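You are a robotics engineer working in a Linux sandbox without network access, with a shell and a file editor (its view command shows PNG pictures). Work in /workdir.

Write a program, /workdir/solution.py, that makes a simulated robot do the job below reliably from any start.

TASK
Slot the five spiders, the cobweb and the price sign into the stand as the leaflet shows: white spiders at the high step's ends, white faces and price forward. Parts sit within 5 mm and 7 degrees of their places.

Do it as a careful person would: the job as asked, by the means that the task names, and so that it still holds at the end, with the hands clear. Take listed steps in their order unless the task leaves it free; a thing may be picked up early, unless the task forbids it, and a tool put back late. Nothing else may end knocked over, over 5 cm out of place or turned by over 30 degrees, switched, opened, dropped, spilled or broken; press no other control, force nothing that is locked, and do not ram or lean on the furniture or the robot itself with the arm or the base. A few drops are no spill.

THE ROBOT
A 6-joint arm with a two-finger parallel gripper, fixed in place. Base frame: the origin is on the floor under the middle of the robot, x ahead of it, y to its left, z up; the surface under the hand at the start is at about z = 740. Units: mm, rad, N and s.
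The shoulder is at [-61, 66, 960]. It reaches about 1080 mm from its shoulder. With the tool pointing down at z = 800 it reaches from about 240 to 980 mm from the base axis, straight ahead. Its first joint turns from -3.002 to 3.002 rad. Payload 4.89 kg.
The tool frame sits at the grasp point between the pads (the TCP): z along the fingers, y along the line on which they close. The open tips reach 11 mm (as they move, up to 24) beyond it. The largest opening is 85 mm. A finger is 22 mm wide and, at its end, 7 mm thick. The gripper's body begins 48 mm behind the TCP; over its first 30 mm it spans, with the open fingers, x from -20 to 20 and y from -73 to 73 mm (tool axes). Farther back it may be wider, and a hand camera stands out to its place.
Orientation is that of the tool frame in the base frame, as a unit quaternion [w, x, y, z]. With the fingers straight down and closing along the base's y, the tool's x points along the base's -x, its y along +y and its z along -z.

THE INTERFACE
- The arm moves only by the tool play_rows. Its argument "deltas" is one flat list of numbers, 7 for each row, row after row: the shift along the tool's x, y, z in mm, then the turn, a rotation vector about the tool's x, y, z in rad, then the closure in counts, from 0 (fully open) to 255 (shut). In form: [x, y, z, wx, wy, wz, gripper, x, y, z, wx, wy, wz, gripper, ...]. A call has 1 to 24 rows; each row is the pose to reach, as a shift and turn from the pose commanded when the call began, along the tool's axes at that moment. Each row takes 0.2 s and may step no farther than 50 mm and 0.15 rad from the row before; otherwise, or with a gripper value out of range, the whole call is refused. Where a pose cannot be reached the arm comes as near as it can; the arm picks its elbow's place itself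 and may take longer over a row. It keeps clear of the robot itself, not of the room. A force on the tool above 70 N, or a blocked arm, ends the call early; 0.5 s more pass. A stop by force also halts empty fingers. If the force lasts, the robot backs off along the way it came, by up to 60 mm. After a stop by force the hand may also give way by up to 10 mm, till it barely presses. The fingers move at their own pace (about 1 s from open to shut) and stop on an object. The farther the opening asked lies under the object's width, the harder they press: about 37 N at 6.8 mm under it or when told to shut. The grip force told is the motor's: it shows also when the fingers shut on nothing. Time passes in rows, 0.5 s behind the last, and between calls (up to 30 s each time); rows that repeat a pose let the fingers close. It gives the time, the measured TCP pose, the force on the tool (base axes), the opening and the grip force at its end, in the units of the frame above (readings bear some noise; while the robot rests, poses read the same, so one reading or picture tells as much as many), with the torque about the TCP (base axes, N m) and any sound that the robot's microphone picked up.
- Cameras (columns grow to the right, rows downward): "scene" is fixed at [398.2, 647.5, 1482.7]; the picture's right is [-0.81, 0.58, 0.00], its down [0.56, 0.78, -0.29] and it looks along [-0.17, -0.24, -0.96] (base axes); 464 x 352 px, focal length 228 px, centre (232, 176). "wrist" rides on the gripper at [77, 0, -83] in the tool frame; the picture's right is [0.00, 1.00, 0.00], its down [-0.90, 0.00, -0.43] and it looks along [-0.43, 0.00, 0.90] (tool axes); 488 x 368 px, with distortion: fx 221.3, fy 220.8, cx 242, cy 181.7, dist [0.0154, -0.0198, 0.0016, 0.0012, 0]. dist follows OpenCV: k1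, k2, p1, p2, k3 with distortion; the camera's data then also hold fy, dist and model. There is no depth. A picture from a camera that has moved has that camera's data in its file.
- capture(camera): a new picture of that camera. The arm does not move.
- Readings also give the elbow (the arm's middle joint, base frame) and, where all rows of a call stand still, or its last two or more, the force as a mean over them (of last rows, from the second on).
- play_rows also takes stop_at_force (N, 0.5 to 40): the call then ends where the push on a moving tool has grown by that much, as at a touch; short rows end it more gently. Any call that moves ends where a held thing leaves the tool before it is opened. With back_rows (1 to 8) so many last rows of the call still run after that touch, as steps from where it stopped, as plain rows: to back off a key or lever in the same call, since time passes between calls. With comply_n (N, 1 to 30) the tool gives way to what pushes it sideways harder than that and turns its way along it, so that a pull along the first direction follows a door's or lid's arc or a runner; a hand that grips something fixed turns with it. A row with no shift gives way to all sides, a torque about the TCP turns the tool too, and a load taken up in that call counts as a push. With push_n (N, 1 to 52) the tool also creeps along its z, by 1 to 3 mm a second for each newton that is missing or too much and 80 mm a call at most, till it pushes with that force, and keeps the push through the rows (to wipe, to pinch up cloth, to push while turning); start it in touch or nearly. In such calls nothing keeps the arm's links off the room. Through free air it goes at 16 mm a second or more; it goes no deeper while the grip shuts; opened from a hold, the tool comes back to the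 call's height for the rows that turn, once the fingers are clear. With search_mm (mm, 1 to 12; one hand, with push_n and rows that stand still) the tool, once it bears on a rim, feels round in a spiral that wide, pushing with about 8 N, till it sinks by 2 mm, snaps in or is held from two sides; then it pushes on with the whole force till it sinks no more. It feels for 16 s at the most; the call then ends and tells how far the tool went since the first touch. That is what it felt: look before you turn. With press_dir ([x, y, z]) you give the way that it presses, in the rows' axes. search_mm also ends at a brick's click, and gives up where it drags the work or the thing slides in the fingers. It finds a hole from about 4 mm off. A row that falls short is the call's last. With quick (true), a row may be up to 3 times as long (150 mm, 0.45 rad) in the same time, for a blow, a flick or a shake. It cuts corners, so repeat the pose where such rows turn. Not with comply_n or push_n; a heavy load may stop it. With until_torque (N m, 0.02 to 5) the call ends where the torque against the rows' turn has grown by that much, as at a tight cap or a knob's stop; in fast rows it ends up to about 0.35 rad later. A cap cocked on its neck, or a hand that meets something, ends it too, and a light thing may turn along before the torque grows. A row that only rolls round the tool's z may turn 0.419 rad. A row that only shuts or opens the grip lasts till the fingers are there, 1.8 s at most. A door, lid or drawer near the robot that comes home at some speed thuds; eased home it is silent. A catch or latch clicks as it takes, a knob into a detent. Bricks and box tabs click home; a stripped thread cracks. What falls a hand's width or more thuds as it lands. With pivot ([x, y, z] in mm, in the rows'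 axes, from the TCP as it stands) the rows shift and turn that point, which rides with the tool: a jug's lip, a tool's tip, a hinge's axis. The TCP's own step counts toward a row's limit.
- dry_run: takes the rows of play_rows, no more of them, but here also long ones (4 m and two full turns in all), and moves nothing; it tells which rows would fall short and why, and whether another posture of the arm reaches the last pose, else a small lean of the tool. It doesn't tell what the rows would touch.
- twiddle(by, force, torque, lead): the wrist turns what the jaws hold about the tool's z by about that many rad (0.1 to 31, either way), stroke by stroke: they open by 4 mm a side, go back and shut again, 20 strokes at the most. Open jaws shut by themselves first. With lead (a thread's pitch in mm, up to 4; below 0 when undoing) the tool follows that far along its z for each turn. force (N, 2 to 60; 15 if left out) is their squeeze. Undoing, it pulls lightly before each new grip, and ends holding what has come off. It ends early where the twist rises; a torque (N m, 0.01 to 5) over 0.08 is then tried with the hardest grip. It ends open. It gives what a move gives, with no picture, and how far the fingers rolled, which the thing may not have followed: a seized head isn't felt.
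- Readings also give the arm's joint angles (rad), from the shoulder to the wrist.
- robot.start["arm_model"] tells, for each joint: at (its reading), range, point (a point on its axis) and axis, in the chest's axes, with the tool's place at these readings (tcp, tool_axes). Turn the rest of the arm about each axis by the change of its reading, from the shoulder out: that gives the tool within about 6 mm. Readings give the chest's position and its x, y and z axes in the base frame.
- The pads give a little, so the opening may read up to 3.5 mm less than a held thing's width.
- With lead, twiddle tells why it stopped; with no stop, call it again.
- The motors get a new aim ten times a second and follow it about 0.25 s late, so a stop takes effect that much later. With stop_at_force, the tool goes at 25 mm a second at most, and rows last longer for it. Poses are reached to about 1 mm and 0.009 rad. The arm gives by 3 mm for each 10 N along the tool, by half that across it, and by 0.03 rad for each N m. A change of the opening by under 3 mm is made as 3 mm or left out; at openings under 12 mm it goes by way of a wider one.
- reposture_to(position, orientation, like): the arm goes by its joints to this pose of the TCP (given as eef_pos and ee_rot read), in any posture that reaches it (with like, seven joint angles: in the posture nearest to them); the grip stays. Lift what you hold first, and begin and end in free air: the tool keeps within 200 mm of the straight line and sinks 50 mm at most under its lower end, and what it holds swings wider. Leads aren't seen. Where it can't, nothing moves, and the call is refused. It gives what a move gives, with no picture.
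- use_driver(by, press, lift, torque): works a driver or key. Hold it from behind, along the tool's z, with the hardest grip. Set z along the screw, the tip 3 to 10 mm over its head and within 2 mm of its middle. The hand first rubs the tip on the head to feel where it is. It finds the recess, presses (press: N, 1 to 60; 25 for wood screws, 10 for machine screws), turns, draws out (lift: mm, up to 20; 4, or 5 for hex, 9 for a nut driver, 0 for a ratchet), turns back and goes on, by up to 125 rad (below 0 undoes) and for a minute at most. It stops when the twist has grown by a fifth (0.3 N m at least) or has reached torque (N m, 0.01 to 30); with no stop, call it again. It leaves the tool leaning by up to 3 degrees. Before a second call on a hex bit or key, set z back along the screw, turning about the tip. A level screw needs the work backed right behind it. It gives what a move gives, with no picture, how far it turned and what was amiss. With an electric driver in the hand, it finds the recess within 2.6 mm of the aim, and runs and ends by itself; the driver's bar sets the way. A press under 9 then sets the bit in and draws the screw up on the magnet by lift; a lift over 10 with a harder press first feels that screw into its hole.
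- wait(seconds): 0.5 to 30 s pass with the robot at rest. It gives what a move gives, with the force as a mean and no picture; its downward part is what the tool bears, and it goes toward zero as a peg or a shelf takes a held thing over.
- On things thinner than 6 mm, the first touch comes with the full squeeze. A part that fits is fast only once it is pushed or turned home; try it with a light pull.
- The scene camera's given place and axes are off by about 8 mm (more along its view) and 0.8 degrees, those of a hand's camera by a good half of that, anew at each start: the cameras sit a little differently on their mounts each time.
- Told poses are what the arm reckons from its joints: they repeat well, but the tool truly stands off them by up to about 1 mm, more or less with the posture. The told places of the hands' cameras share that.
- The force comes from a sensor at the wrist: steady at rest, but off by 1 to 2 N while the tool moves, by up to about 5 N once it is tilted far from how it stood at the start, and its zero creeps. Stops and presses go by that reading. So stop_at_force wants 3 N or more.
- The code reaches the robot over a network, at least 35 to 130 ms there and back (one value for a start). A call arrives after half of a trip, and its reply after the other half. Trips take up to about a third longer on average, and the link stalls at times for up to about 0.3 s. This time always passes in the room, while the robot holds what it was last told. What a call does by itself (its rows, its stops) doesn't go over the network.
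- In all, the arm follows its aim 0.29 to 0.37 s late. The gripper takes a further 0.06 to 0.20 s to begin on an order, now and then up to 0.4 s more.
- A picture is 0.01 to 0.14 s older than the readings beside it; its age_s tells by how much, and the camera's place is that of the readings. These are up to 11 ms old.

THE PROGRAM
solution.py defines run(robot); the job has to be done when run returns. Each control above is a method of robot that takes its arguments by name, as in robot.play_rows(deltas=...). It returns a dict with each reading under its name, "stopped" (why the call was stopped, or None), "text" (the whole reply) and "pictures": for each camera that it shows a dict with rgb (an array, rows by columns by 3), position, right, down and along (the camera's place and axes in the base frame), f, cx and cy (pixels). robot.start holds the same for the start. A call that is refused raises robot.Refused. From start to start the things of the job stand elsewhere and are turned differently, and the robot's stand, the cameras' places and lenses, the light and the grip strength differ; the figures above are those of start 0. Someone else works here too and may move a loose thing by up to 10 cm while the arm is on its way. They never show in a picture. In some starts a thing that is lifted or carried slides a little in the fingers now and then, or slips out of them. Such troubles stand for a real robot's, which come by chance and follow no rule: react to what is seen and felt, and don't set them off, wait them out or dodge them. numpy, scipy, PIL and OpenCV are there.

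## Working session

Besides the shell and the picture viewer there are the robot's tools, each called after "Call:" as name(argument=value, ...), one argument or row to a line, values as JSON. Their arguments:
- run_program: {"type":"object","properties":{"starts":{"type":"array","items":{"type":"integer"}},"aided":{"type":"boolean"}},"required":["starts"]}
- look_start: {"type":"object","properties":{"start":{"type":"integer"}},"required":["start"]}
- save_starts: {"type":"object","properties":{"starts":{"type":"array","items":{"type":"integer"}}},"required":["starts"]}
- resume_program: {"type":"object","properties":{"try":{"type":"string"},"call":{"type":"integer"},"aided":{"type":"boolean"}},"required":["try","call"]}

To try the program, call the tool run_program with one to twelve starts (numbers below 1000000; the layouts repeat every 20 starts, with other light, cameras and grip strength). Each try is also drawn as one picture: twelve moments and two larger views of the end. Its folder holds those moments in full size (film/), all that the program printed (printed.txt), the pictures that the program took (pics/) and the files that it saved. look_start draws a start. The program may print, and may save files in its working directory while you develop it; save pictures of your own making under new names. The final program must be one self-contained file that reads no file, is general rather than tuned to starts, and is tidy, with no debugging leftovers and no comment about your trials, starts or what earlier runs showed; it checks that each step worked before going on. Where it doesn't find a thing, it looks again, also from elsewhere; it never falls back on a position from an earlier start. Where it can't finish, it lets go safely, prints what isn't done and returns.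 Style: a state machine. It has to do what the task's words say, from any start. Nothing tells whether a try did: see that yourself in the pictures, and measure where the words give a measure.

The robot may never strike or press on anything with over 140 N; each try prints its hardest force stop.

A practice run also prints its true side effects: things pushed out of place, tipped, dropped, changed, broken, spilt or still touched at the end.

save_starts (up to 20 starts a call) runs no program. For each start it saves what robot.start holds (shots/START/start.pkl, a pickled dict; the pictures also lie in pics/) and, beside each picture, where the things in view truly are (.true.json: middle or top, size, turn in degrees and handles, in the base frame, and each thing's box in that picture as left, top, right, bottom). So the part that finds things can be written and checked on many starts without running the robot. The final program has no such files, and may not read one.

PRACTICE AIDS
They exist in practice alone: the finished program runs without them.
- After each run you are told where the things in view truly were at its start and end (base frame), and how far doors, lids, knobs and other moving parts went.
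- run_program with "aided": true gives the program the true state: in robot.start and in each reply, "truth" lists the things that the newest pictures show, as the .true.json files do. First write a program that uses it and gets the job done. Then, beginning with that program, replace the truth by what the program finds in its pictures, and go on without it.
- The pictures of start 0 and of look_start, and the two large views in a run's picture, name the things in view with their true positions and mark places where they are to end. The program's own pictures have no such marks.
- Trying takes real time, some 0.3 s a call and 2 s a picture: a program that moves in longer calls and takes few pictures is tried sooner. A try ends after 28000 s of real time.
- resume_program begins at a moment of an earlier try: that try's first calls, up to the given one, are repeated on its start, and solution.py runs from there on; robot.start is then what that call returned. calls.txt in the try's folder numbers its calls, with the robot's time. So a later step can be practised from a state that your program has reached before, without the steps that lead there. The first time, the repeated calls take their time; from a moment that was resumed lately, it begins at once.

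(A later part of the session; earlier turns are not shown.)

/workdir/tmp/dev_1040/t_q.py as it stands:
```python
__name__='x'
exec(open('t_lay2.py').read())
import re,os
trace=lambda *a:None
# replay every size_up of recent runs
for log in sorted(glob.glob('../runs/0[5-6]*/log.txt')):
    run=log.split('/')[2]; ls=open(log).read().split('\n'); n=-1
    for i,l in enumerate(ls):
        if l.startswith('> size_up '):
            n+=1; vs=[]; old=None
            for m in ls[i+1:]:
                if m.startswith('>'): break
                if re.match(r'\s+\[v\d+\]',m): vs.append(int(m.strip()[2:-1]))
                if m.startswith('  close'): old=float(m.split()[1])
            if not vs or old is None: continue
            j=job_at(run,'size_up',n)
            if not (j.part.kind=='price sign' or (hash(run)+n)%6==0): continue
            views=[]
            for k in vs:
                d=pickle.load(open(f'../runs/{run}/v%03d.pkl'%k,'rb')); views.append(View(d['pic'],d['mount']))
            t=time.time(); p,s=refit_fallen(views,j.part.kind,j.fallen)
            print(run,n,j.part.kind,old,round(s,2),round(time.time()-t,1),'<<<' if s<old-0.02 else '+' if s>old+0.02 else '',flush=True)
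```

```bash
cd /workdir; sed -n 345,945p dev/f_job.py
```

```text
        """Shuts the fingers on the cut-out standing at pose, and notes how it then lies in them."""
        self.arm.set_jaws(SHUT)
        grip = inv(pose) @ self.arm.pose
        yaw, tilt, _ = angles_of(grip)
        x, _, z = apply(grip, Z * TIPS)
        self.grip = shift(x, 0, z) @ attitude(np.pi * round(yaw / np.pi), tilt) @ shift(z=-TIPS)
        trace('  hold', self.arm.reading['finger_gap'], self.arm.reading['gripper_force'], six(inv(self.grip) @ grip), self.arm.force @ pose[:3, :3])  #D
        return self.arm.holding

    def close_on(self, pose, goal):
        """Slides the fingers over the cut-out at pose and takes hold. Tells whether that worked."""
        self.no_load, self.stage = self.arm.load(), 0
        return not self.arm.move(goal, 4, stop_at=5) and self.take_hold(pose)

    def grasp(self):
        arm, goal = self.arm, self.part.pose @ self.grip
        above = shift(z=arm.pose[2, 3] - goal[2, 3]) @ goal
        arm.move(above)
        if not self.close_on(self.part.pose, goal):
            trace('  GRASP FAILED', six(inv(goal) @ arm.pose), arm.force)  #D
            arm.set_jaws(AJAR)
            arm.move(above, 10)
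            return self.doubt
        self.loose.remove(self.part)
        self.rails.append(self.part.pose)
        return self.draw_out

    def draw_out(self):
        """Lifts the cut-out from its rails. If it binds and the board comes along, turns to free it."""
        self.limit("free the cut-out from its rails", 10)
        arm, low = self.arm, self.arm.pose
        arm.rise(12, 4)
        force, twist = arm.load() - self.no_load
        trace('  pull', round(force, 1), round(twist, 2))  #D
        if force > -2.4:
            return self.carry
        arm.move(low, 3, stop_at=8)
        arm.move(arm.pose @ turn(-Z * 0.014 * np.sign(twist)))
        return self.draw_out

    def carry(self):
        """Takes the cut-out to above the stand and makes sure where the slot is."""
        self.limit("find the slot", 8)
        (x, rest, _), slot = self.rests[self.stage], SLOTS[self.slot, 1]
        heights = (154, 134) if self.slot == 0 else (185, 150)
        for aside in (35, 55, 80):      # from too near its line, the cut-out may hide the slot
            y = slot + aside if self.slot == 0 and 1 in self.placed else min(rest, slot - aside)
            if self.travel(*(within_reach(self.stand @ shift(x, y, up) @ self.grip) for up in heights)):
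                view = self.look()
                stand = fit_stand(view, self.stand, self.slot)
                trace('  stand', stand is not None and six(inv(self.stand) @ stand), [k for k, _ in match_slots(view, self.stand, 4)])  #D
                if stand is not None:
                    self.stand = stand
                    self.arm.move(within_reach(self.rest() @ shift(z=SLIDE + 5) @ self.grip), 12)
                    return self.feel
        return self.find_stand

    # ------------------------------------------------------------ states: slotting in

    def rest(self):
        return self.stand @ shift(*self.rests[self.stage])

    def foot(self, place):
        """Where the held cut-out's foot is reckoned to be, seen from a place."""
        return (inv(place) @ self.arm.pose @ inv(self.grip))[:3, 3]

    def hop(self, stage):
        """Takes the cut-out from where it is on the stand to just above another of its rests."""
        self.stage = stage
        above = self.rest() @ shift(z=6) @ self.grip
        higher = max(0, above[2, 3] - self.arm.pose[2, 3])
        self.arm.rise(1.5 * higher, 8)      # over a step, with room to slide
        self.arm.move(shift(z=self.arm.pose[2, 3] - above[2, 3]) @ above, 12)

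    def touch_down(self, rest):
        """Lowers the foot onto a place. Gives how much sooner it touched than reckoned."""
        near = rest @ shift(z=min(4, self.foot(rest)[2])) @ self.grip
        path = line(self.arm.pose, near, 2.5) + line(near, rest @ shift(z=-8) @ self.grip, 1.0)
        if not self.arm.follow(path, stop_at=3):
            raise Trouble("nothing was felt where the cut-out was to stand")
        early = self.foot(rest)[2]
        self.grip = shift(z=early) @ self.grip
        return early

    def look_along(self):
        """Looks down on the cut-out at its rest: how far it lies off, and whether the stand has moved."""
        view = self.look()
        stand = fit_stand(view, self.stand, self.slot)
        sure = len(match_slots(view, self.stand, 6)) > 1
        if sure and np.linalg.norm(apply(stand - self.stand, SLOTS[self.slot])) > 1.5:
            trace('  STAND MOVED', six(inv(self.stand) @ stand))  #D
            self.stand = stand
        held = view, self.part.shape, self.arm.pose @ inv(self.grip)
        return measure_held(*held, 22) or measure_held(*held, 34) or 0.0

    def feel(self, settled=False):
        """Stands the cut-out beside its slot, and finds out how it lies in the fingers."""
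        self.limit("set the cut-out down", 16)
        early = self.touch_down(self.rest())
        tilted = abs(angles_of(self.grip)[1]) > 0.2
        along = 0.0 if tilted else self.look_along()
        trace('  feel early', early.round(2), 'band', round(along, 2) or None, 'tips', apply(self.grip, Z * TIPS), '' if tilted else truth(self, self.part.kind, self.arm.pose @ inv(self.grip)))  #D
        self.grip = shift(-along) @ self.grip
        off = np.linalg.norm((self.grip - self.last_grip)[:3, 3]) > 3.5
        slid = abs(early) > 1.5 or (abs(along) > 1.5 and not settled) or (tilted and off)
        astray = off and self.last_grip is not self.carry_grip
        if slid and self.stage > 0:         # in front of the cobweb there is no room to take it from above
            return self.return_to_rest
        if slid or astray:
            self.next_grip = shift(z=14) @ self.carry_grip if slid else self.last_grip
            return self.regrip
        if self.stage == len(self.rests) - 1:
            return self.insert
        self.hop(self.stage + 1)
        return self.feel

    def regrip(self):
        """Lets the cut-out stand straight between loose fingers, and takes it anew."""
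        arm, rest = self.arm, self.rest()
        x, y, _ = self.foot(rest)
        standing = rest @ shift(x, y)
        tips, goal = arm.pose @ shift(z=TIPS), standing @ self.next_grip @ shift(z=TIPS)
        higher = shift(z=np.clip(max(goal[2, 3], rest[2, 3] + 40) - tips[2, 3], 0, 16)) @ tips   # frees the palm
        arm.set_jaws(LOOSE)
        arm.follow([pose @ shift(z=-TIPS) for pose in line(tips, higher, 6) + line(higher, goal, 6)])
        if not self.take_hold(standing):
            raise Dropped("it slipped out of the fingers")
        arm.rise(3)
        return self.feel_again

    def feel_again(self):
        return self.feel(settled=True)

    def probe(self, mouth, depth, hinge=np.inf):
        """Feels for a slot with light touches, each where the earlier ones make it likeliest.

        Pushes the cut-out home there, and tells whether it went in. One that can swing about a
        hinge at some height is swung across the slot, not shifted.
        """
        arm = self.arm
        x, y = np.meshgrid(*[np.arange(-6, 6.1, 0.2)] * 2, indexing="ij")
        spread = (x / 1.3) ** 2 + (y / (1 + 80 / hinge)) ** 2
        belief = np.exp(-spread / 0.8) + 0.02 * np.exp(-spread / 8)
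        for _ in range(8):
            best = uniform_filter(belief, 8).argmax()
            aim = mouth @ shift(x.flat[best], y.flat[best]) @ turn(X * y.flat[best] / hinge)
            for _ in range(3):
                arm.move(aim @ shift(z=2.5) @ self.grip, 6)
                if np.abs(self.foot(aim)[:2]).max() < 0.45:
                    break
            free = arm.force
            arm.move(aim @ shift(z=-4) @ self.grip, 1.0, stop_at=3)
            trace('  peck', apply(inv(mouth), aim[:3, 3])[:2], self.foot(mouth), (arm.force - free) @ mouth[:3, :3])  #D
            if self.foot(mouth)[2] < -0.5:
                arm.move(aim @ shift(z=-depth - 2) @ self.grip, 1.0, stop_at=7)
                trace('  push', self.foot(mouth), (arm.force - free) @ mouth[:3, :3])  #D
            foot = self.foot(mouth)
            if foot[2] < -5.5:
                return True
            miss = np.maximum(np.abs(x - foot[0]), np.abs(y - foot[1]))
            if foot[2] < -0.5:      # caught on the chamfer, which pushes toward the middle
                push = (arm.force - free) @ mouth[:3, :3]
                toward = ramp((x - foot[0]) * push[0] + (y - foot[1]) * push[1], -0.4, 0.4)
                belief *= 0.05 + ramp(miss, 2.2, 1.5) * ramp(miss, 0.2, 0.8) * toward
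            else:
                belief *= 0.1 + ramp(miss, 0.7, 1.3)
            arm.rise(3 - foot[2])
            if foot[2] > 1:         # it has slid in the fingers
                break
        return False

    def insert(self):
        self.arm.rise(3)
        went_in = self.probe(self.stand @ shift(*SLOTS[self.slot] + X * self.aside[self.slot]), SLOT_DEPTH)
        return self.release if went_in else self.return_to_rest

    def return_to_rest(self):
        self.limit("slot the cut-out in", 3)
        self.hop(0)
        self.touch_down(self.rest())
        self.next_grip = shift(z=14) @ self.carry_grip
        return self.regrip

    def release(self):
        self.arm.set_jaws(AJAR if self.last_grip is self.carry_grip else FREE)
        self.placed[self.slot] = self.part.kind
        trace('  released F', self.arm.force @ self.stand[:3, :3])  #D
        self.arm.rise(self.part.shape.height + 15 - apply(self.grip, Z * TIPS)[2], 8)
        return self.check

    def views_of_seat(self):
        """Pictures of the slot's cut-out from the front, one from each place that can be reached."""
        seat, height = self.seat_of(self.slot), self.part.shape.height
        tips = max(height + 30, 185 - SLOTS[self.slot, 2])
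        near, *far = [[seat @ shift(y=-front) @ grip_at(0, tips + higher, side) for side in (1, -1)]
                      for front, higher in ((70, 0), (110, -25), (130, 20))]
        near.sort(key=lambda pose: abs(wrist_roll(pose) - wrist_roll(self.arm.pose)))
        for places in (near, *far):
            if self.travel(*places):
                yield self.look()
        for aside in (0, -0.6, 0.6):
            yield self.view_of(apply(seat, Z * height / 2), yaw_of(seat) + np.pi / 2 + aside, 130, 260)

    def is_seated(self, pose):
        off = inv(self.seat_of(self.slot)) @ pose
        return all(np.abs(off[:3, 3]) < (4, 5, 7.5)) and off.diagonal().min() > np.cos(rad(6))

    def check(self):
        """Looks whether the cut-out has stayed in its slot, if need be from several places."""
        seat, kind = self.seat_of(self.slot), self.part.kind
        self.arm.jaws, self.fallen = AJAR, None
        cocked = [seat @ shift(-3.5 * side, 0, 6) @ turn(Y * 0.25 * side) for side in (1, -1)]     # a corner on the rim
        best = seat, SURE[kind]
        for view in filter(None, self.views_of_seat()):
            for guess in seat, *cocked:
                pose, score = refit_part([view], kind, guess, (0, 2, 3, 4))
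                trace('  seated', self.slot, round(score, 2), six(inv(seat) @ pose), right_colour([view], kind, pose), truth(self, kind, seat))  #D
                if score > max(SURE[kind], best[1] - 0.15) and self.is_seated(pose):
                    return self.choose
                best = max(best, (pose, score), key=SCORE)
        del self.placed[self.slot]
        self.fallen = best[0]
        self.aside[self.slot] += np.clip(10 * (inv(seat) @ self.fallen)[0, 2], -1, 1)
        return self.size_up

    def finish(self):
        self.arm.rise(40)
        print("All seven cut-outs are in their slots.")
        trace('END', [(k, truth(self, kind, self.seat_of(k), True)) for k, kind in self.placed.items()])  #D

    # ------------------------------------------------------------ states: setbacks

    def views_round(self, place, height):
        """Pictures of a place from above, from three sides."""
        views = [self.view_of(place, polar(place)[1] + yaw, 0.35 * height, height) for yaw in (-0.2, -2.2, 1.9)]
        return list(filter(None, views))

    def views_across(self, place, yaw):
        """Slanting pictures of both faces of what stands at a place, turned by yaw."""
        views = [self.view_of(place, yaw + aside, 210, 290) for aside in (1.1, 2.0, -2.0, -1.1)]
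        return list(filter(None, views))

    def doubt(self):
        """A cut-out is not as it seemed. Its board may have been moved, or else it lies or leans."""
        part, self.fallen = self.part, self.part.pose
        if self.upset:
            self.loose.remove(part)
            return self.size_up
        self.upset = True
        self.loose = [other for other in self.loose if np.linalg.norm((other.pose - part.pose)[:2, 3]) > 200]
        return self.survey

    def note_drop(self):
        """Notes where the cut-out was let go of, and looks whether it fell back into its rails."""
        home, tips = self.part.pose, apply(self.arm.pose, Z * TIPS)
        self.upset, self.fallen = True, upright(*tips[:2], self.table, yaw_of(self.arm.pose @ inv(self.grip)))
        self.arm.jaws = OPEN
        if np.linalg.norm(tips[:2] - home[:2, 3]) < 60:
            view = self.view_of(home[:3, 3], yaw_of(home) + np.pi / 2, 140, 330)
            if view:
                self.note_parts(view, home[:3, 3], 15)
        return self.search if self.part.kind in self.lacking() else self.choose

    def search(self):
        """Looks for a cut-out that lies or leans round where it was last known to be."""
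        self.limit("find what was dropped", 12)
        kind, last = self.part.kind, apply(self.fallen, Z * self.part.shape.hub)
        lost = upright(*last[:2], self.table, polar(last)[1])
        self.arm.jaws = OPEN
        standing = [apply(part.pose, Z * part.shape.hub) for part in self.loose]
        standing += [apply(self.seat_of(slot), Z * SHAPES[placed].hub) for slot, placed in self.placed.items()]
        places = apply(lost, [[0, 0, 0], [0, 0, 0], [-120, 0, 0], [0, 200, 0], [0, -200, 0], [150, 0, 0]])
        for number, place in enumerate(places):
            views = self.views_across(place, yaw_of(self.fallen)) if number == 1 else self.views_round(place, 330)
            score, pose = find_fallen(views, kind, place, 160, standing)
            trace('  FELL', round(score, 2), pose is not None and (apply(pose, Z * self.part.shape.height / 2), np.degrees(np.arccos([-pose[2, 1], pose[2, 2]]))), [(t['centre'], t['yaw'], t['tilt']) for t in _T['truth'] or [] if _KIND.get(t['name']) == self.part.kind and t['tilt'] not in range(86, 95)], 'from', last)  #D
            if score > FOUND[kind]:
                self.fallen = pose
                return self.size_up
        raise Trouble(f"the dropped {kind} was not found")

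    def room_for(self, tool, hand=WIDE_HAND):
        """How much room the hand and the arm have, coming straight down to a pose."""
        known, beyond = self.obstacles()
< truncated lines 285-326 >
...t(places, (0, np.pi)):
            mouth = place @ turn(Z * yaw)
            foot = mouth @ shift(z=-SLOT_DEPTH)
            room, done = self.room_for(foot @ grip), any(map(self.is_seated, self.fronts(foot)))
            if room > 4 and (done or rail is not None or any(any(self.face_grips(way)) for way in self.fronts(foot))):
                cost = 25 * self.cramped(foot @ grip) - min(room, 20) - 20 * done - 10 * (rail is None)
                ranked.append((cost, mouth, rail))
        trace('  holders', [(round(r[0]), r[2] is None) for r in sorted(ranked, key=RANK)[:5]])  #D
        return ((mouth, rail) for _, mouth, rail in sorted(ranked, key=RANK)
                if all(self.route(mouth @ shift(0, y, z) @ grip) for y, z in ((0, -SLOT_DEPTH), (-30, 60))))

    def lays(self, grip):
        """Where a pinched cut-out can be laid so as to take it better, best first.

        The cobweb is leant on the high step, with its top jutting out. The others lie flat.
        """
        (front, back, height), shape = STEPS[1], self.part.shape
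        if shape is COBWEB:
            leant = turn(X * rad(-54)) @ shift(0, -1.5, -height / np.cos(rad(54)))
            places = [upright(0, edge, height, yaw) @ leant for edge, yaw in ((front, 0), (back, np.pi))]
            hand, takes = SLIM_HAND, [grip_at(0, 150, side) for side in (1, -1)]
        else:
            flat = turn(X * rad(-90)) @ shift(0, -1.5, -shape.hub)
            places = [upright(0, y, 0, yaw) @ flat for y, yaw in product((-155, 155), rad(range(0, 360, 60)))]
            hand, takes = WIDE_HAND, [take for take in pinches(shape) if next(self.holders(take), None)]
        rails = np.array(self.rails + [part.pose for part in self.loose])[:, :3, 3]
        placed = np.vstack([np.zeros(3), *self.placed_rims()])
        options = []
        for x, place in product((0, -100, 100, -140, 140), places):
            pose = self.stand @ shift(x) @ place
            rim = apply(pose, shape.rim(8))
            aside = min(cdist(rim, rails).min() - 70, 3 * (gap(rim, placed) - 8))
            room = min(self.room_for(pose @ grip), aside, polar(apply(pose, Z * shape.hub))[0] - 300)
            for take in takes if room > 1 else ():
                least = min(room, self.room_for(pose @ take @ shift(z=-30), hand))
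                if least > 1:
                    options.append((25 * (self.cramped(pose @ grip) + self.cramped(pose @ take)) - least, pose, take))
        trace('  lays', sorted(round(o[0]) for o in options)[:4])  #D
        return (pose for _, pose, take in sorted(options, key=RANK)
                if self.route(pose @ grip) and self.route(pose @ take))

    def size_up(self):
        """Looks at a fallen cut-out from close by."""
        self.limit("pick the cut-out up", 12)
        kind, half = self.part.kind, self.part.shape.height / 2
        self.arm.jaws, up = OPEN, -self.fallen[:3, 1]
        middle = apply(self.fallen, Z * half) + 70 * (up - up[2] * Z)
        views = self.views_round(middle, 240) or self.views_round(middle, 330)
        pose, score = refit_fallen(views, kind, self.fallen) if views else (self.fallen, 0)
        trace('  close', round(score, 2), six(inv(self.fallen) @ pose), 'tilt', np.degrees(np.arccos([-pose[2, 1], pose[2, 2]])), 'middle', apply(pose, Z * half))  #D
        if score < FOUND[kind]:
            return self.search
        self.fallen, self.face_shows = pose, right_colour(views, kind, pose)
        if any(map(self.is_seated, self.fronts(pose))):
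            self.placed[self.slot] = kind
            return self.choose
        return self.take_by_faces

    def take_by_faces(self):
        """Takes a cut-out that stands or leans as it would from its rails, if its top is free."""
        arm = self.arm
        arm.jaws = jaws_for(10)
        ways = [(pose, *way) for pose in self.fronts(self.fallen) for way in self.face_grips(pose)]
        for pose, grip, depth in sorted(ways, key=lambda way: 100 * abs(way[1][0, 2]) - way[2]):
            goal, near = pose @ grip, pose @ grip @ shift(z=-depth - 20)
            if self.route(goal) and self.route(self.stand @ shift(*self.rests[0]) @ grip) and self.travel(near):
                break
        else:
            return self.pinch
        trace('  by faces', depth, np.degrees(angles_of(grip)))  #D
        if not self.close_on(pose, goal):
            trace('  TOP FAILED', six(inv(goal) @ arm.pose), arm.force)  #D
            arm.jaws = jaws_for(10)
            arm.move(near, 3)
            return self.size_up if self.count("take it by its faces") % 2 else self.pinch
        self.fallen = None
        return self.draw_out

    def pinch(self):
        """Takes a fallen cut-out by its edges: if it can be, so that it can be stood up at once."""
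        arm, pose, width = self.arm, self.fallen, self.part.shape.waist[0]
        arm.jaws = jaws_for(width + 7)
        if min(np.linalg.norm((pose - self.seat_of(slot))[:3, 3]) for slot in range(len(SLOTS))) < 12:
            raise Trouble(f"the {self.part.kind} is stuck askew in the stand")
        if len(self.tried) >= 3:
            self.tried = []
            return self.push
        grips = pinches(self.part.shape)
        tips = list(product((-12, 12), (-width / 2 - 11, width / 2 + 11), [tips_at(width)]))
        rooms = [0 if self.within_stand(apply(pose @ grip, tips)) else self.room_for(pose @ grip) for grip in grips]
        trace('  rooms', np.round(rooms))  #D
        ways = [(self.tried.count(number), self.cramped(pose @ grips[number]), second, -min(room, 8), number)
                for (number, room), second in product(enumerate(rooms), (False, True)) if room > 1]
        for _, _, second, _, number in sorted(ways):
            grip = grips[number]
            if self.route(pose @ grip) and next((self.lays if second else self.holders)(grip), None) is not None:
                self.tried.append(number)
                if self.travel(pose @ shift(y=-22) @ grip):
                    break
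        else:
            return self.put_off if any(part.stands_by(pose) for part in self.loose) else self.push
        short = tips_at(width) - tips_at(width + 7)
        arm.move(pose @ shift(y=-8) @ grip @ shift(z=short), 3, stop_at=5)
        arm.move(pose @ shift(y=0.8) @ grip @ shift(z=short), 0.7, stop_at=3)
        trace('  down', six(inv(pose) @ arm.pose @ shift(z=-short) @ inv(grip)), np.degrees(angles_of(grip)), arm.force)  #D
        arm.move(arm.pose @ shift(z=-short))
        arm.set_jaws(jaws_for(width - 10))      # shut on nothing, the tips would dig into the table
        trace('  pinched', arm.reading['finger_gap'], arm.reading['gripper_force'], arm.force)  #D
        self.look()  #D
        if abs(arm.reading["finger_gap"] - width + 1) > 6:
            self.let_go()
            arm.move(within_reach(shift(z=50) @ arm.pose), 6)
            return self.search
        arm.set_jaws(SHUT)
        self.grip = inv(pose) @ arm.pose
        arm.rise(15, 3)
        self.tried = []
        return self.lay_down if second else self.stand_up

    def pushes(self):
        """The ways to push the fallen cut-out toward free table, best first.

        Each is the tool, its shift, and whether it bears on the face for want of room behind the edge.
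        """
        pose, shape, face = self.fallen, self.part.shape, -self.fallen[:3, 1]
        rim, hub = apply(pose, shape.rim(4)), apply(pose, Z * shape.hub)
        rails = [apply(rail, np.outer(range(-40, 41, 10), X) + Z * RAIL_DEPTH) for rail in self.rails]
        things = np.vstack([self.obstacles()[0], *rails])
        higher = things[things[:, 2] > rim[:, 2].min() + 4]
        options = []
        for bearing, length in product(rad(range(0, 360, 15)), (40, 80, 130)):
            way = turn(Z * bearing)[:3, 0]
            end = hub + way * length
            gaps = np.array([gap(rim + way * step, higher) for step in range(5, length, 5)])
            astray = max(0, 300 - polar(end)[0]) + max(0, np.linalg.norm(end - self.stand[:3, 3]) - 280) / 3
            ease = max(self.room_for(shift(*way * length) @ pose @ grip) for grip in pinches(shape))
            room = min(gap(rim + way * length, things), 40) + 4 * np.clip(ease, 0, 15) - astray
            options.append((np.maximum(8 - gaps, 0).sum() - room - 60 * way @ face + 0.15 * length, bearing, length))
        for on_face, (_, bearing, length) in product((False, True), sorted(options, key=RANK)[:30]):
            way, across = turn(Z * bearing)[:3, :2].T
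            in_line = rim[np.abs((rim - hub) @ across) < 13]
            spot = hub + 12 * way + 1.5 * Z if on_face else in_line[(in_line @ way).argmin()] - 15 * way - 3 * Z
            tools = [shift(*spot) @ turn(across * lean) @ attitude(bearing + yaw) @ shift(z=-TIPS)
                     for lean, yaw in product((0, 0.35), rad(range(0, 360, 45)))]
            rooms = [min(self.room_for(shift(*way * step + Z * 6) @ tool, SLIM_HAND)
                         for step in np.linspace(0, length + 8, 4)) for tool in tools]
            trace('  pushes', round(_), way, length, round(max(rooms)))  #D
            for number in np.argsort(-np.minimum(rooms, 25), kind="stable")[:3]:
                if rooms[number] > 1.5:
                    yield tools[number], way * (length + 8), on_face

    def push(self):
        """Pushes a cut-out that the open hand cannot get at into the open, with the shut finger tips."""
        self.limit("get at the fallen cut-out", 4)
        arm = self.arm
        arm.set_jaws(SHUT)
        for tool, way, on_face in self.pushes():
            if self.route(shift(*way) @ tool) and self.travel(shift(z=25) @ tool):
                break
        else:
            raise Trouble(f"the hand cannot get at the fallen {self.part.kind}")
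        touched, start = arm.move(shift(z=-8 * on_face) @ tool, 1.5, stop_at=3), arm.pose
        trace('  on it', on_face, touched, six(inv(tool) @ arm.pose), arm.force)  #D
        self.look()  #D
        if on_face:
            for _ in range(3 * touched):
                arm.follow(line(arm.pose, shift(*way / 3) @ arm.pose, 2.5), push_n=5)
        else:
            arm.rise(1.0 * touched)
            arm.move(shift(*way) @ arm.pose, 4, stop_at=4)
        trace('  dragged', (arm.pose - start)[:3, 3], arm.force)  #D
        self.look()  #D
        self.fallen = shift(*(arm.pose - start)[:2, 3]) @ self.fallen
        arm.rise(40, 8)
        return self.search

    def put_off(self):
        """Leaves a fallen cut-out till those that stand in the way have been taken."""
        self.part.left_at = self.fallen
        self.waiting.append(self.part)
        return self.choose

    def let_go(self):
        self.arm.set_jaws(jaws_for(min(self.arm.reading["finger_gap"] + 7, 85)))

    def lay_down(self):
        """Lays a pinched cut-out where it can be taken in a better way."""
        arm, pose = self.arm, next(self.lays(self.grip), None)
        if pose is None or not self.travel(shift(z=25) @ pose @ self.grip):
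            raise Trouble(f"there is nowhere to lay the {self.part.kind}")
        self.look()  #D
        arm.move(shift(z=-3) @ pose @ self.grip, 1.5, stop_at=3)
        trace('  propped', six(inv(pose) @ arm.pose @ inv(self.grip)), arm.force, truth(self, self.part.kind, shift(z=25) @ pose))  #D
        self.let_go()
        self.fallen = pose
        arm.move(arm.pose @ shift(z=-60), 6)
        return self.search

    def stand_up(self):
        """Turns a pinched cut-out upright and stands it in its slot, or else in another or in empty rails."""
        self.limit("stand the cut-out up", 10)
        arm, part, hinge = self.arm, self.part, self.part.shape.waist[1]
        mouth, rail = next(self.holders(self.grip), (None, None))
        if mouth is None or not self.travel(mouth @ shift(0, -6, 45) @ self.grip):
            raise Trouble(f"there is nowhere to stand the {part.kind}")
        view = self.look()
        pose, score = refit_part([view], part.kind, arm.pose @ inv(self.grip), (0, 2, 4), hinge)
        trace('  in hand', rail is None, round(score, 2), six(self.grip @ inv(arm.pose) @ pose), truth(self, part.kind, pose), arm.reading['finger_gap'])  #D
        if score > SURE[part.kind] - 0.1:
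            self.grip = inv(pose) @ arm.pose
        self.face_shows = right_colour([view], part.kind, pose)
        depth, sunk, askew = SLOT_DEPTH, 0, np.eye(4)
        if rail is not None:
            corner = shift(part.shape.outline[0, 0])
            depth, sunk, askew = RAIL_DEPTH, RAIL_DEPTH, corner @ turn(Y * 0.12) @ inv(corner)     # corner first
            mouth = fit_groove(view, mouth)
            if mouth is None:
                self.rails = [other for other in self.rails if other is not rail]
                return self.stand_up
        arm.move(mouth @ shift(0, -12, 8 - sunk) @ self.grip, 6)
        self.touch_down(mouth @ shift(0, -12, -sunk))
        arm.rise(3 + sunk, 4)
        if not self.probe(mouth @ askew, depth, hinge):
            arm.rise(15, 6)
            return self.stand_up
        arm.move(arm.pose @ inv(askew @ self.grip) @ self.grip, 2, stop_at=8)
        trace('  stood', six(inv(mouth) @ arm.pose @ inv(self.grip)), arm.force)  #D
        self.let_go()
        self.fallen = mouth @ shift(z=-depth)
        for step, way in ((4, [0, -15, 6]), (12, [0, -15, 60])):
            arm.move(shift(*mouth[:3, :3] @ way) @ arm.pose, step)
        if rail is not None:
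            part.pose = self.fronts(self.fallen)[0]
            self.loose.append(part)
            return self.choose
        if not any(map(self.is_seated, self.fronts(self.fallen))):      # the wrong slot, or back to front
            return self.take_by_faces
        self.placed[self.slot] = part.kind
        return self.check

    def back_off(self):
        """Lifts the hand clear and takes the step up again."""
        self.visits.clear()
        if self.arm.jaws == LOOSE:
            self.arm.set_jaws(SHUT)
        path = line(self.arm.pose, within_reach(shift(z=25) @ self.arm.pose), 6)
        if self.arm.can_follow(path):
            self.arm.follow(path)
        if self.arm.holding:
            return self.carry if self.fallen is None else self.lay_down
        self.loose = []
        return self.find_stand if self.slot is None else self.survey

    def give_up(self):
        """Sets down what is held, where it was taken from or else where it is, and lifts the hand clear."""
        arm = self.arm
        if arm.holding:
            home = self.part.pose if self.fallen is None else self.fallen
            with suppress(Trouble):
                self.travel(shift(z=SLIDE) @ home @ self.grip)
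            with suppress(Trouble):
                arm.move(shift(z=self.table - arm.pose[2, 3]) @ arm.pose, 2.5, stop_at=4)
            with suppress(Trouble):
                self.let_go()
        with suppress(Trouble):
            arm.move(within_reach(shift(z=100) @ arm.pose), 8)


def run(robot):
    Job(robot).run()
```

```bash
cd /workdir; cat dev/b_arm.py
```

```text
# ---------------------------------------------------------------- the arm

TABLE = 740.0
TIPS = 24.0                         # shut finger tips beyond the TCP
SHOULDER = np.array([60.0, 0.0, 960.0])     # on the first joint's axis
UPPER_ARM, FOREARM = 425.0, 392.0
ARM_FOLDED, ARM_LENGTH = 165.0, 805.0
WRIST_BACK, WRIST_ASIDE, WRIST_AHEAD = 242.0, 134.0, 100.0
CAMERA = shift(77, 0, -83) @ turn(Y * -0.4446) @ turn(Z * np.pi / 2)
OPEN, AJAR, FREE, LOOSE, SHUT = 0, 180, 215, 238, 255
HAND = np.array([                   # boxes round the hand in the tool frame: middle, half size
    [0, 0, 5, 11, 20, 19], [0, 0, -30, 20, 55, 18], [0, 0, -65, 20, 70, 20],
    [0, 0, -114, 40, 45, 36], [70, 0, -85, 38, 18, 25], [0, 0, -225, 55, 55, 80]], float)
SLIM_HAND = np.vstack([[[0, 0, TIPS - (near + far) / 2, 11 if far < 50 else 20, half, (far - near) / 2]
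                        for near, far, half in ((0, 18, 12), (18, 38, 19), (38, 49, 34), (49, 62, 46), (62, 76, 57))],
                       [0, 0, -70, 20, 67, 18], HAND[3:]])
WIDE_HAND = np.vstack([[0, 0, -8, 11, 48, 10], [0, 0, -35, 15, 70, 17], [0, 0, -65, 20, 73, 20], HAND[3:]])


class Trouble(Exception):
    """A step could not be done. The text says why."""


class Dropped(Trouble):
    """The fingers lost what they held."""


def jaws_for(opening):
    return round(SHUT - 3 * opening)


def tips_at(opening):
    """How far the finger tips reach beyond the TCP at an opening."""
    return np.sqrt(57.5 ** 2 - (opening / 2 - 5.7) ** 2) - 33


def polar(position):
    x, y = position[:2] - SHOULDER[:2]
    return np.hypot(x, y), np.arctan2(y, x)


def heading(pose):
    """The first joint's angle at a tool pose."""
    radius, bearing = polar(apply(pose, -Z * WRIST_BACK))
    return bearing - np.arcsin(min(1.0, WRIST_ASIDE / radius))


def wrist_roll(pose):
    """The last joint's angle at a tool pose. It cannot pass through half a turn."""
    across = turn(Z * heading(pose))[:3, 1]
    return np.arctan2(across @ pose[:3, 0], across @ pose[:3, 1])


def stretch(pose):
    """From the shoulder to the fourth joint at a tool pose: how far out, and how far up."""
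    outward, across = turn(Z * heading(pose))[:3, :2].T
    ahead = np.cross(pose[:3, 2], across)
    joint = apply(pose, -Z * WRIST_BACK) - WRIST_AHEAD * ahead / np.linalg.norm(ahead) - SHOULDER
    return joint @ outward, joint[2]


def arm_clearance(pose, points):
    """How near the forearm and the wrist come to any of the points, at a tool pose."""
    outward, across = turn(Z * heading(pose))[:3, :2].T
    out, up = stretch(pose)
    span = min(np.hypot(out, up), ARM_LENGTH)
    rise = np.arctan2(up, out) + np.arccos(min(1, (UPPER_ARM ** 2 + span ** 2 - FOREARM ** 2) / (2 * UPPER_ARM * span)))
    elbow, fourth = SHOULDER + np.dot([UPPER_ARM * np.array([np.cos(rise), np.sin(rise)]), [out, up]], [outward, Z])
    middles = np.vstack([np.linspace(fourth, elbow, 10), fourth + across * WRIST_ASIDE, apply(pose, -Z * WRIST_BACK)])
    return (cdist(middles, points).min(1) - ([66] + [48] * 11)).min()


def within_reach(pose):
    """The pose, drawn toward the base as far as the stretched arm needs it."""
    out, up = stretch(pose)
    return shift(*turn(Z * heading(pose))[:3, 0] * min(0, np.sqrt(ARM_LENGTH ** 2 - up ** 2) - out)) @ pose


def leeway(pose):
    """Roughly how far the tool can go from a pose before a joint is at its end."""
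    span = np.hypot(*stretch(pose))
    return min(span - ARM_FOLDED, ARM_LENGTH + 8 - span, 100 * (2.97 - abs(wrist_roll(pose))))


def line(start, goal, step, bow=0.0, hump=0.0):
    """Poses from start to goal, turning the way round that the wrist allows.

    The way is straight, or bowed away from the base and humped upward by so much.
    """
    first, last = (np.r_[pose[:3, 3], angles_of(pose)] for pose in (start, goal))
    for values, pose in ((first, start), (last, goal)):
        values[3] = heading(pose) + wrap(values[3] - heading(pose))
    change = last - first
    length = np.linalg.norm(change[:3]) + 3 * (abs(bow) + hump)
    count = int(max(length / step, np.abs(change[3:]).sum() / 0.12)) + 1
    detour = apply(turn(Z * polar(first + change / 2)[1]), [bow, 0, hump])
    poses = []
    for share in np.arange(1, count + 1) / count:
        values = first + change * share
        poses.append(shift(*values[:3] + detour * np.sin(np.pi * share)) @ attitude(*values[3:]))
    return poses


def clearance(pose, boxes, points):
    """How near boxes that ride with the tool come to any of the points."""
    beyond = np.abs(apply(inv(pose), points)[:, None] - boxes[:, :3]) - boxes[:, 3:]
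    return np.linalg.norm(np.maximum(beyond, 0), axis=2).min()


def lowest(pose, boxes):
    """How far down boxes that ride with the tool reach."""
    return (apply(pose, boxes[:, :3])[:, 2] - boxes[:, 3:] @ np.abs(pose[2, :3])).min()


def looking(eye, target, yaw):
    """The tool pose that puts the hand camera at eye, facing target."""
    along = (target - eye) / np.linalg.norm(target - eye)
    right = turn(Z * yaw)[:3, 1]
    right = right - along * (right @ along)
    right /= np.linalg.norm(right)
    camera = shift(*eye)
    camera[:3, :3] = np.column_stack([right, np.cross(along, right), along])
    return camera @ inv(CAMERA)


class Arm:
    def __init__(self, robot):
        self.robot = robot
        self.reading = robot.start
        self.jaws, self.shut = OPEN, False

    @property
    def pose(self):
        w, x, y, z = self.reading["ee_rot"]
        return shift(*self.reading["eef_pos"]) @ turn(Rotation.from_quat([x, y, z, w]).as_rotvec())

    @property
    def force(self):
        return np.array(self.reading["wrist_force"])

    @property
    def holding(self):
        return self.jaws == SHUT and self.reading["finger_gap"] > 1.2

    def rows(self, poses):
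        back, rows, before = inv(self.pose), [], np.zeros(3)
        for pose in poses:
            step = back @ pose
            vector = Rotation.from_matrix(step[:3, :3]).as_rotvec()
            if np.linalg.norm(vector - before) > np.pi:     # past half a turn: go on the same way round
                vector *= 1 - 2 * np.pi / np.linalg.norm(vector)
            rows += [*step[:3, 3], *vector, self.jaws]
            before = vector
        return [float(value) for value in rows]

    def can_follow(self, path):
        sparse = [path[i] for i in np.unique(np.linspace(0, len(path) - 1, 24).astype(int))]
        try:
            reply = self.robot.dry_run(deltas=self.rows(sparse))
            if reply.get("would fall short"): trace('  dry', reply['text'].replace('\n', ' | ')[17:120], sparse[-1][:3, 3].round())  #D
            return not reply.get("would fall short")
        except self.robot.Refused:
            trace('  dry refused')  #D
            return False

    def follow(self, path, stop_at=None, **options):
        """Goes through these poses. Tells whether a touch of stop_at newtons ended it early."""
        if stop_at:
            options["stop_at_force"] = stop_at
        held = self.holding and self.shut
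        self.shut = self.jaws == SHUT
        for part in np.array_split(path, -(-len(path) // 24)):
            try:
                self.reading = self.robot.play_rows(deltas=self.rows(part), **options)
            except self.robot.Refused as refusal:
                raise Trouble(f"a move was refused: {refusal}")
            stopped = self.reading["stopped"]
            if (held and not self.holding) or "left the tool" in (stopped or ""):
                raise Dropped("it slipped out of the fingers")
            if stopped and stop_at and "as was asked" in stopped:
                return True
            if stopped or "out of reach" in self.reading["text"]:
                trace('  !!', self.reading['text'].replace('\n', ' | '))  #D
                raise Trouble(stopped or "the arm fell short")
        return False

    def move(self, goal, step=40.0, stop_at=None):
        return self.follow(line(self.pose, goal, step), stop_at)

    def rise(self, height, step=40.0):
        self.move(shift(z=height) @ self.pose, step)

    def set_jaws(self, jaws):
        self.jaws = jaws
        self.follow([self.pose])

    def load(self):
        """The upward force on the tool at rest, and the torque about the vertical."""
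        self.follow([self.pose] * 3)
        return np.array([self.force[2], self.reading["torque"][2]])

    def picture(self):
        self.follow([self.pose])
        return self.robot.capture(camera="wrist")["pictures"]["wrist"]
```

```bash
cd /workdir; sed -n 626,680p dev/f_job.py; cat dev/c_shapes.py; ls runs/068_start1082 | head -30; ls runs/068_start1082/pics | tail -5
```

```text
    def room_for(self, tool, hand=WIDE_HAND):
        """How much room the hand and the arm have, coming straight down to a pose."""
        known, beyond = self.obstacles()
        return min(lowest(tool, hand[hand[:, 2] < -15]) - self.table - 6, clearance(tool, hand, beyond) + 2,
                   *(clearance(shift(z=height) @ tool, hand, known) for height in (0, 20, 50, 90)),
                   arm_clearance(tool, known), leeway(tool))

    def within_stand(self, points):
        """Whether any of the points lies well below a step's top."""
        return any(abs(x) < HALF_LENGTH and front < y < back and z < height - 5
                   for (x, y, z), (front, back, height) in product(apply(inv(self.stand), points), STEPS))

    def cramped(self, tool):
        """Whether the arm may brush against the leaflet at a pose."""
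        return arm_clearance(tool, self.obstacles()[1]) < 10

    def fronts(self, pose):
        """A pose of the fallen cut-out, each way round that it may go into its slot."""
        return [pose @ turn(Z * np.pi * back) for back in (False, True)
                if back != self.face_shows or self.part.kind in ALIKE_BEHIND]

    def face_grips(self, pose):
        """The ways with room to take a cut-out at pose by its faces: the grip, and how deep it goes."""
        shape, seat = self.part.shape, self.seat_of(self.slot)
        if np.linalg.norm((pose - seat)[:3, 3]) < 13:       # in its slot: as it was put there
            tool = upright(*seat[:3, 3], yaw_of(pose)) @ self.last_grip
            if leeway(tool) > 2:
                yield inv(pose) @ tool, 40
        top = shift(z=shape.crown - CARRY_TIPS[self.part.kind]) @ self.carry_grip
        grips = [(shape.spun(sector * np.pi / 4) @ shift(z=-depth) @ top, depth)
                 for sector, depth in product((0, 1, -1) if shape is COBWEB else [0], (42, 33, 25, 19, 15, 11))]
        for grip, depth in grips + [(self.last_grip, 40)]:
            if min(self.room_for(pose @ grip @ shift(z=-back), SLIM_HAND) for back in (0, depth + 20)) > 2:
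                yield grip, depth

    def holders(self, grip):
        """Where a pinched cut-out can be stood, best first: the mouth, and the rails if it is not a slot."""
        if self.part.shape is COBWEB or grip[2, 2] > -0.45:
            return iter(())
        places = [(self.stand @ shift(*SLOTS[slot]), None) for kind, slot in self.todo()
                  if SHAPES[kind] is self.part.shape]
        places += [(rail @ shift(z=RAIL_DEPTH), rail) for rail in self.rails
                   if all(np.linalg.norm((rail - part.pose)[:3, 3]) > 30 for part in self.loose)]
        ranked = []
        for (place, rail), yaw in product(places, (0, np.pi)):
            mouth = place @ turn(Z * yaw)
            foot = mouth @ shift(z=-SLOT_DEPTH)
            room, done = self.room_for(foot @ grip), any(map(self.is_seated, self.fronts(foot)))
            if room > 4 and (done or rail is not None or any(any(self.face_grips(way)) for way in self.fronts(foot))):
                cost = 25 * self.cramped(foot @ grip) - min(room, 20) - 20 * done - 10 * (rail is None)
                ranked.append((cost, mouth, rail))
        trace('  holders', [(round(r[0]), r[2] is None) for r in sorted(ranked, key=RANK)[:5]])  #D
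        return ((mouth, rail) for _, mouth, rail in sorted(ranked, key=RANK)
                if all(self.route(mouth @ shift(0, y, z) @ grip) for y, z in ((0, -SLOT_DEPTH), (-30, 60))))

# ---------------------------------------------------------------- the things

STEPS = ((-70.0, -10.0, 19.0), (-10.0, 70.0, 64.0))     # front edge, back edge, height
HALF_LENGTH = 205.0
SLOTS = np.array([[0, 53.7, 64], [0, 13.7, 64], [-137.6, 13.7, 64], [137.6, 13.7, 64],
                  [-105, -42.2, 19], [105, -42.2, 19], [0, -42.2, 19]])
MARKS = SLOTS + [[-0.3, -0.1, 0], [0, 0, 0], [0.5, 0.1, 0], [0.4, 0.1, 0],      # where the slots look darkest
                 [-0.3, 0, 0], [0, 0.1, 0], [-0.1, -0.1, 0]]
SLOT_LENGTHS = np.array([37.0] * 6 + [24.5])
SLOT_DEPTH = 9.8
RAIL_DEPTH = 8.0
RAIL_FLOOR = 13.0       # how high above the table a cut-out stands on its board


class Shape:
    """A flat cut-out, drawn from the right half of its outline and of its holes.

    stroke is how wide its solid parts mostly are. But for its tab it looks the same when turned
    about the height hub by a whole turn over sides. waist is a width and its height, where it
    can be pinched by its edges, with the tool at any of the tilts (in degrees).
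    """

    GRAIN = 4           # cells per mm
    LEFT, BOTTOM = -80, -10

    def __init__(self, half_outline, holes, stroke, hub, sides, waist, tilts):
        self.stroke, self.hub, self.sides, self.waist, self.tilts = stroke, hub, sides, waist, tilts
        half = np.reshape(half_outline, (-1, 2)).astype(float)
        self.outline = np.vstack([half, half[::-1] * [-1, 1]])
        self.height, self.crown = half[:, 1].max(), half[-1, 1]
        self.mask = np.zeros((190 * self.GRAIN, 160 * self.GRAIN + 1), np.uint8)
        self.fill(self.outline, 1)
        for hole in holes:
            for side in (1, -1):
                self.fill(np.reshape(hole, (-1, 2)) * [side, 1], 0)

    def spun(self, angle):
        """A turn in the cut-out's plane, about its hub."""
        return shift(z=self.hub) @ turn(Y * angle) @ shift(z=-self.hub)

    def fill(self, polygon, value):
        corners = np.round((polygon - [self.LEFT, self.BOTTOM]) * self.GRAIN).astype(np.int32)
        cv2.fillPoly(self.mask, [corners], value)

    @lru_cache(maxsize=None)
    def template(self, across, up, blur, bottom=12):
        """Points on and round the face, from bottom up, and how much of the face each shows."""
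        cover = cv2.GaussianBlur(np.float32(self.mask), (0, 0), blur * self.GRAIN / 2,
                                 sigmaY=blur * self.GRAIN)
        away = cv2.distanceTransform(1 - self.mask, cv2.DIST_L2, 3) / self.GRAIN
        x, z = np.meshgrid(np.arange(-(75 // across) * across, 76, across), np.arange(bottom, 175, up))
        cells = np.int32((z - self.BOTTOM) * self.GRAIN), np.int32((x - self.LEFT) * self.GRAIN)
        near = away[cells] < 8
        return np.stack([x, 0 * x - 1.5, z], -1)[near], cover[cells][near]

    @lru_cache(maxsize=None)
    def rim(self, spacing):
        """Evenly spaced points along the outline."""
        loop = np.vstack([self.outline, self.outline[:1]])
        way = np.r_[0, np.cumsum(np.linalg.norm(np.diff(loop, axis=0), axis=1))]
        stops = np.arange(0, way[-1], spacing)
        return np.column_stack([np.interp(stops, way, loop[:, 0]), 0 * stops, np.interp(stops, way, loop[:, 1])])


def web_holes():
    """The cobweb's openings: four rings of them between eight spokes."""
    holes = []
    for angle in np.arange(-2, 3) * np.pi / 4:
        out, side = np.array([np.cos(angle), np.sin(angle)]), np.array([-np.sin(angle), np.cos(angle)])
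        for inner, outer in ((4, 15), (18, 31), (34, 47), (50, 63.5)):
            holes.append([[0, 98.5] + out * r + side * sign * (r * np.tan(np.pi / 8) - 1.6)
                          for r, sign in ((inner, 1), (outer, 1), (outer, -1), (inner, -1))])
    return holes


SPIDER = Shape(
    [17.7, 0, 17.7, 9.5, 22, 9.5, 30, 26, 33, 29, 37, 30.7, 42, 31, 48, 29.5, 53, 26, 57, 21.5,
     60, 20.3, 62.5, 22, 63, 25, 61, 29, 55, 35, 48, 38.5, 42, 39.5, 33, 38, 33, 46, 38, 49,
     45, 50, 52, 48.5, 57, 44.5, 60, 42, 63, 43, 64, 46, 62, 50.5, 56, 56, 47, 58.5, 39, 58,
     31, 55, 30, 63, 38, 68.5, 45, 70, 51, 68.5, 56, 65, 59, 64.3, 61.5, 66.5, 61.5, 70, 57, 75,
     51, 78, 45, 78.7, 36, 76.5, 26, 69.3, 20, 75.5, 23, 82, 28, 87, 34, 89, 39, 87.7, 42, 87.7,
     45, 90, 45, 93, 41, 96.5, 34, 98, 27, 96, 20, 90, 15, 83, 12.5, 78.5, 6, 79.5, 0, 80],
    [[2, 55, 5, 63, 13, 66, 20, 63, 24, 55, 21, 48, 15, 44, 13.5, 50, 9, 52.5, 4, 49],
     [0, 21.5, 9, 23, 16, 28, 19.5, 36.5, 0, 34]],
    stroke=30, hub=50, sides=1, waist=(66, 42.8), tilts=(45, 37, 53, 30, 60, -60, 120, -120, -135))
COBWEB = Shape([17.7, 0, 17.7, 9.8, 20, 10, 12, 19, 27.5, 32, 66.5, 71, 66.5, 126, 27.5, 165],
               web_holes(), stroke=8, hub=98.5, sides=8, waist=(40, 4),
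               tilts=(60, -60, 72, -72, 90, -90, 105, -105, 120, -120, -135))
SIGN = Shape([11.5, 0, 11.5, 9, 23, 9, 27.2, 10.8, 29, 15, 29, 51, 27.2, 55.2, 23, 57], [],
             stroke=60, hub=33, sides=2, waist=(58, 35),
             tilts=(45, 37, 53, 30, 60, -60, 72, -72, 90, -90, 120, -120, -135))
SHAPES = {"cobweb": COBWEB, "brown spider": SPIDER, "white spider": SPIDER, "price sign": SIGN}


calls.txt
film
film.png
log.txt
pics
printed.txt
s000.pkl
s005.pkl
s026.pkl
s046.pkl
s049.pkl
s053.pkl
s057.pkl
s059.pkl
s065.pkl
s069.pkl
s075.pkl
s077.pkl
s081.pkl
s084.pkl
s089.pkl
s094.pkl
s096.pkl
s102.pkl
s106.pkl
s110.pkl
s113.pkl
s117.pkl
s120.pkl
s121.pkl
928_wrist.png
932_wrist.json
932_wrist.png
937_wrist.json
937_wrist.png
```

```bash
cd /workdir; cat dev/t_lay2.py dev/t_q.py; cat tmp/show.py; cat dev/dbg.py; ls runs/068_start1082/v0[56]*
```

```text
exec(open('load.py').read())
def job_at(run, state, nth=0):
    ls=[l.split() for l in open('../runs/%s/log.txt'%run) if l.startswith('> '+state+' ')]
    d,name,jaws=pickle.load(open('../runs/%s/s%03d.pkl'%(run,int(ls[nth][-1])),'rb'))
    class R: start={}
    j=Job(R)
    def live(v):
        if isinstance(v,tuple) and len(v)==3 and isinstance(v[0],str) and v[0]=='PART':
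            p=Part(v[2]['kind'],v[2]['pose']); return p
        if isinstance(v,list): return [live(x) for x in v]
        return v
    j.__dict__.update({k:live(v) for k,v in d.items()}); j.route=lambda p: True
    return j
if __name__=='__main__':
  for run in ('040_start101','040_start106'):
    j=job_at(run,'pinch'); print(run,j.stand[:3,3],np.degrees(yaw_of(j.stand)),'fallen',j.fallen[:3,3],j.fallen[:3,2])
    G=pinches(COBWEB); print([round(j.room_for(j.fallen@g)) for g in G])
    (front, back, height) = STEPS[1]; shape=COBWEB
    leant = turn(X * rad(-54)) @ shift(0, -1.5, -height / np.cos(rad(54)))
    places = [upright(0, edge, height, yaw) @ leant for edge, yaw in ((front, 0), (back, np.pi))]
    rails = np.array(j.rails + [part.pose for part in j.loose])[:, :3, 3]
    for x, place in product((0, -100, 100), places):
        pose = j.stand @ shift(x) @ place
        aside = np.linalg.norm(rails[:, None] - apply(pose, shape.rim(15)), axis=2).min() - 70
        print(x,[round(j.room_for(pose@g)) for g in G],round(aside),round(polar(apply(pose, Z * shape.hub))[0] - 300),[round(j.room_for(pose@grip_at(0,150,s)@shift(z=-30),SLIM_HAND)) for s in (1,-1)])
__name__='x'
exec(open('t_lay2.py').read())
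trace=lambda *a:None
for log in sorted(glob.glob('../runs/0[4-6]*/log.txt')):
    run=log.split('/')[2]; n=sum(l.startswith('> drag ') for l in open(log))
    for k in range(min(n,2)):
        j=job_at(run,'drag',k); t=time.time()
        if not hasattr(j,'cloth'): continue
        j.route=lambda p: True
        first=list(islice(j.pushes(),1))
        call=[l.split()[-1] for l in open(log) if l.startswith('> drag ')][k]
        loc=apply(inv(j.stand)@j.fallen,Z*j.part.shape.hub)
        print(run,call,j.part.kind,loc.round(),'tilt',np.degrees(np.arccos(-j.fallen[2,1])).round(),[((w@j.stand[:3,:3]).round(),np.degrees(angles_of(t)).round(),o) for t,w,o in first],round(time.time()-t,1),flush=True)
import sys,pickle,cv2,numpy as np
def load(f): return pickle.load(open(f,'rb'))
def mont(files,out,scale=2,cols=2):
    ims=[]
    for f in files:
        im=load(f)['pic']['rgb'][:,:,::-1] if f.endswith('pkl') else cv2.imread(f)
        im=cv2.resize(im,None,fx=scale,fy=scale,interpolation=cv2.INTER_CUBIC); cv2.putText(im,f.split('/')[-1],(5,20),0,0.6,(0,255,255),1); ims.append(im)
    H=max(i.shape[0] for i in ims); W=max(i.shape[1] for i in ims)
    ims=[cv2.copyMakeBorder(i,0,H-i.shape[0],0,W-i.shape[1],0) for i in ims]
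    while len(ims)%cols: ims.append(np.zeros_like(ims[0]))
    cv2.imwrite(out,np.vstack([np.hstack(ims[i:i+cols]) for i in range(0,len(ims),cols)]))
if __name__=='__main__': mont(sys.argv[4:],sys.argv[1],float(sys.argv[2]),int(sys.argv[3]))


import pickle
_log = []
_n = [0]
def trace(*a):
    if not _log: _log.append(open('log.txt', 'w'))
    np.set_printoptions(suppress=True, precision=2, linewidth=200, legacy='1.25')
    _log[0].write(' '.join(str(x) for x in a) + '\n'); _log[0].flush()
def six(r): return np.r_[r[:3, 3], np.degrees(Rotation.from_matrix(r[:3, :3]).as_rotvec())]
_T = {}
def picture(self):
    self.follow([self.pose])
    r = self.robot.capture(camera="wrist"); _T['pic'] = r['pictures']['wrist']; _T['truth'] = r.get('truth')
    return _T['pic']
Arm.picture = picture
def keep(job, view):
    _n[0] += 1
    d = dict(pic=_T['pic'], truth=_T['truth'], mount=job.mount, stand=job.stand, tool=job.arm.pose, grip=job.grip, slot=job.slot, placed=dict(job.placed), kind=job.part and job.part.kind, part=job.part and job.part.pose, holding=job.arm.holding, loose=[(p.kind, p.pose) for p in job.loose])
    pickle.dump(d, open('v%03d.pkl' % _n[0], 'wb')); trace('  [v%03d]' % _n[0])
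_KIND = {'brown display spider': 'brown spider', 'white display spider': 'white spider', 'cobweb cutout': 'cobweb', 'price sign': 'price sign'}
def truth(job, kind, pose, fresh=False):
    c = [t for t in _T.get('truth') or [] if _KIND.get(t['name']) == kind]
    if not c: return ''
    mid = pose @ shift(z=SHAPES[kind].height / 2 + 0.5)
    t = min(c, key=lambda t: np.linalg.norm(t['centre'] - mid[:3, 3]))
    return 'T %s yaw %.1f tilt %s h %s' % (apply(inv(mid), t['centre']).round(1), np.degrees(wrap(rad(t['yaw']) - yaw_of(pose))), t['tilt'], t['foot_top_z'][1] - t['foot_top_z'][0])


import base64
def snap(job, state):
    d = {k: v for k, v in job.__dict__.items() if k not in ('robot', 'arm')}
    def plain(v):
        if isinstance(v, Part): return ('PART', id(v), dict((k, x) for k, x in v.__dict__.items() if k != 'shape'))
        if isinstance(v, list): return [plain(x) for x in v]
        return v
    d = {k: plain(v) for k, v in d.items()}
    pickle.dump((d, state.__name__, job.arm.jaws), open('s%03d.pkl' % _calls[0], 'wb'))
    trace('>', state.__name__, job.slot, 't', job.arm.reading['clock'], 'call', _calls[0])
_calls = [0]
class _Counting:
    def __init__(self, robot): self.r = robot
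    def __getattr__(self, name):
        v = getattr(self.r, name)
        if name in ('play_rows', 'dry_run', 'capture', 'wait', 'reposture_to'):
            def f(**k):
                _calls[0] += 1
                return v(**k)
            return f
        return v
_RESUME = None
def run(robot):
    job = Job(_Counting(robot))
    if _RESUME:
        _calls[0] = _RESUME[0]
        d, name, job.arm.jaws = pickle.loads(base64.b64decode(_RESUME[1]))
        made = {}
        def live(v):
            if isinstance(v, tuple) and len(v) == 3 and isinstance(v[0], str) and v[0] == 'PART':
                if v[1] not in made:
                    made[v[1]] = Part(v[2]['kind'], v[2]['pose']); made[v[1]].__dict__.update(v[2])
                return made[v[1]]
            if isinstance(v, list): return [live(x) for x in v]
            return v
        job.arm.shut = job.arm.jaws == SHUT
        job.__dict__.update({k: live(v) for k, v in d.items()})
        job.visits = Counter(job.visits)
        job.arm.reading = robot.wait(seconds=0.5) if 'eef_pos' not in robot.start else robot.start
        _T['state'] = getattr(job, name); job.run()
    else:
        job.run()
runs/068_start1082/v050.pkl
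runs/068_start1082/v051.pkl
runs/068_start1082/v052.pkl
runs/068_start1082/v053.pkl
runs/068_start1082/v054.pkl
runs/068_start1082/v055.pkl
runs/068_start1082/v056.pkl
runs/068_start1082/v057.pkl
runs/068_start1082/v058.pkl
runs/068_start1082/v059.pkl
runs/068_start1082/v060.pkl
runs/068_start1082/v061.pkl
runs/068_start1082/v062.pkl
runs/068_start1082/v063.pkl
runs/068_start1082/v064.pkl
runs/068_start1082/v065.pkl
runs/068_start1082/v066.pkl
runs/068_start1082/v067.pkl
runs/068_start1082/v068.pkl
runs/068_start1082/v069.pkl
```

```bash
cd /workdir/runs/068_start1082; python /workdir/tmp/show.py /workdir/tmp/a.png 1.5 2 v061.pkl v062.pkl v063.pkl v064.pkl v065.pkl v080.pkl
```

```text
(no output)
```

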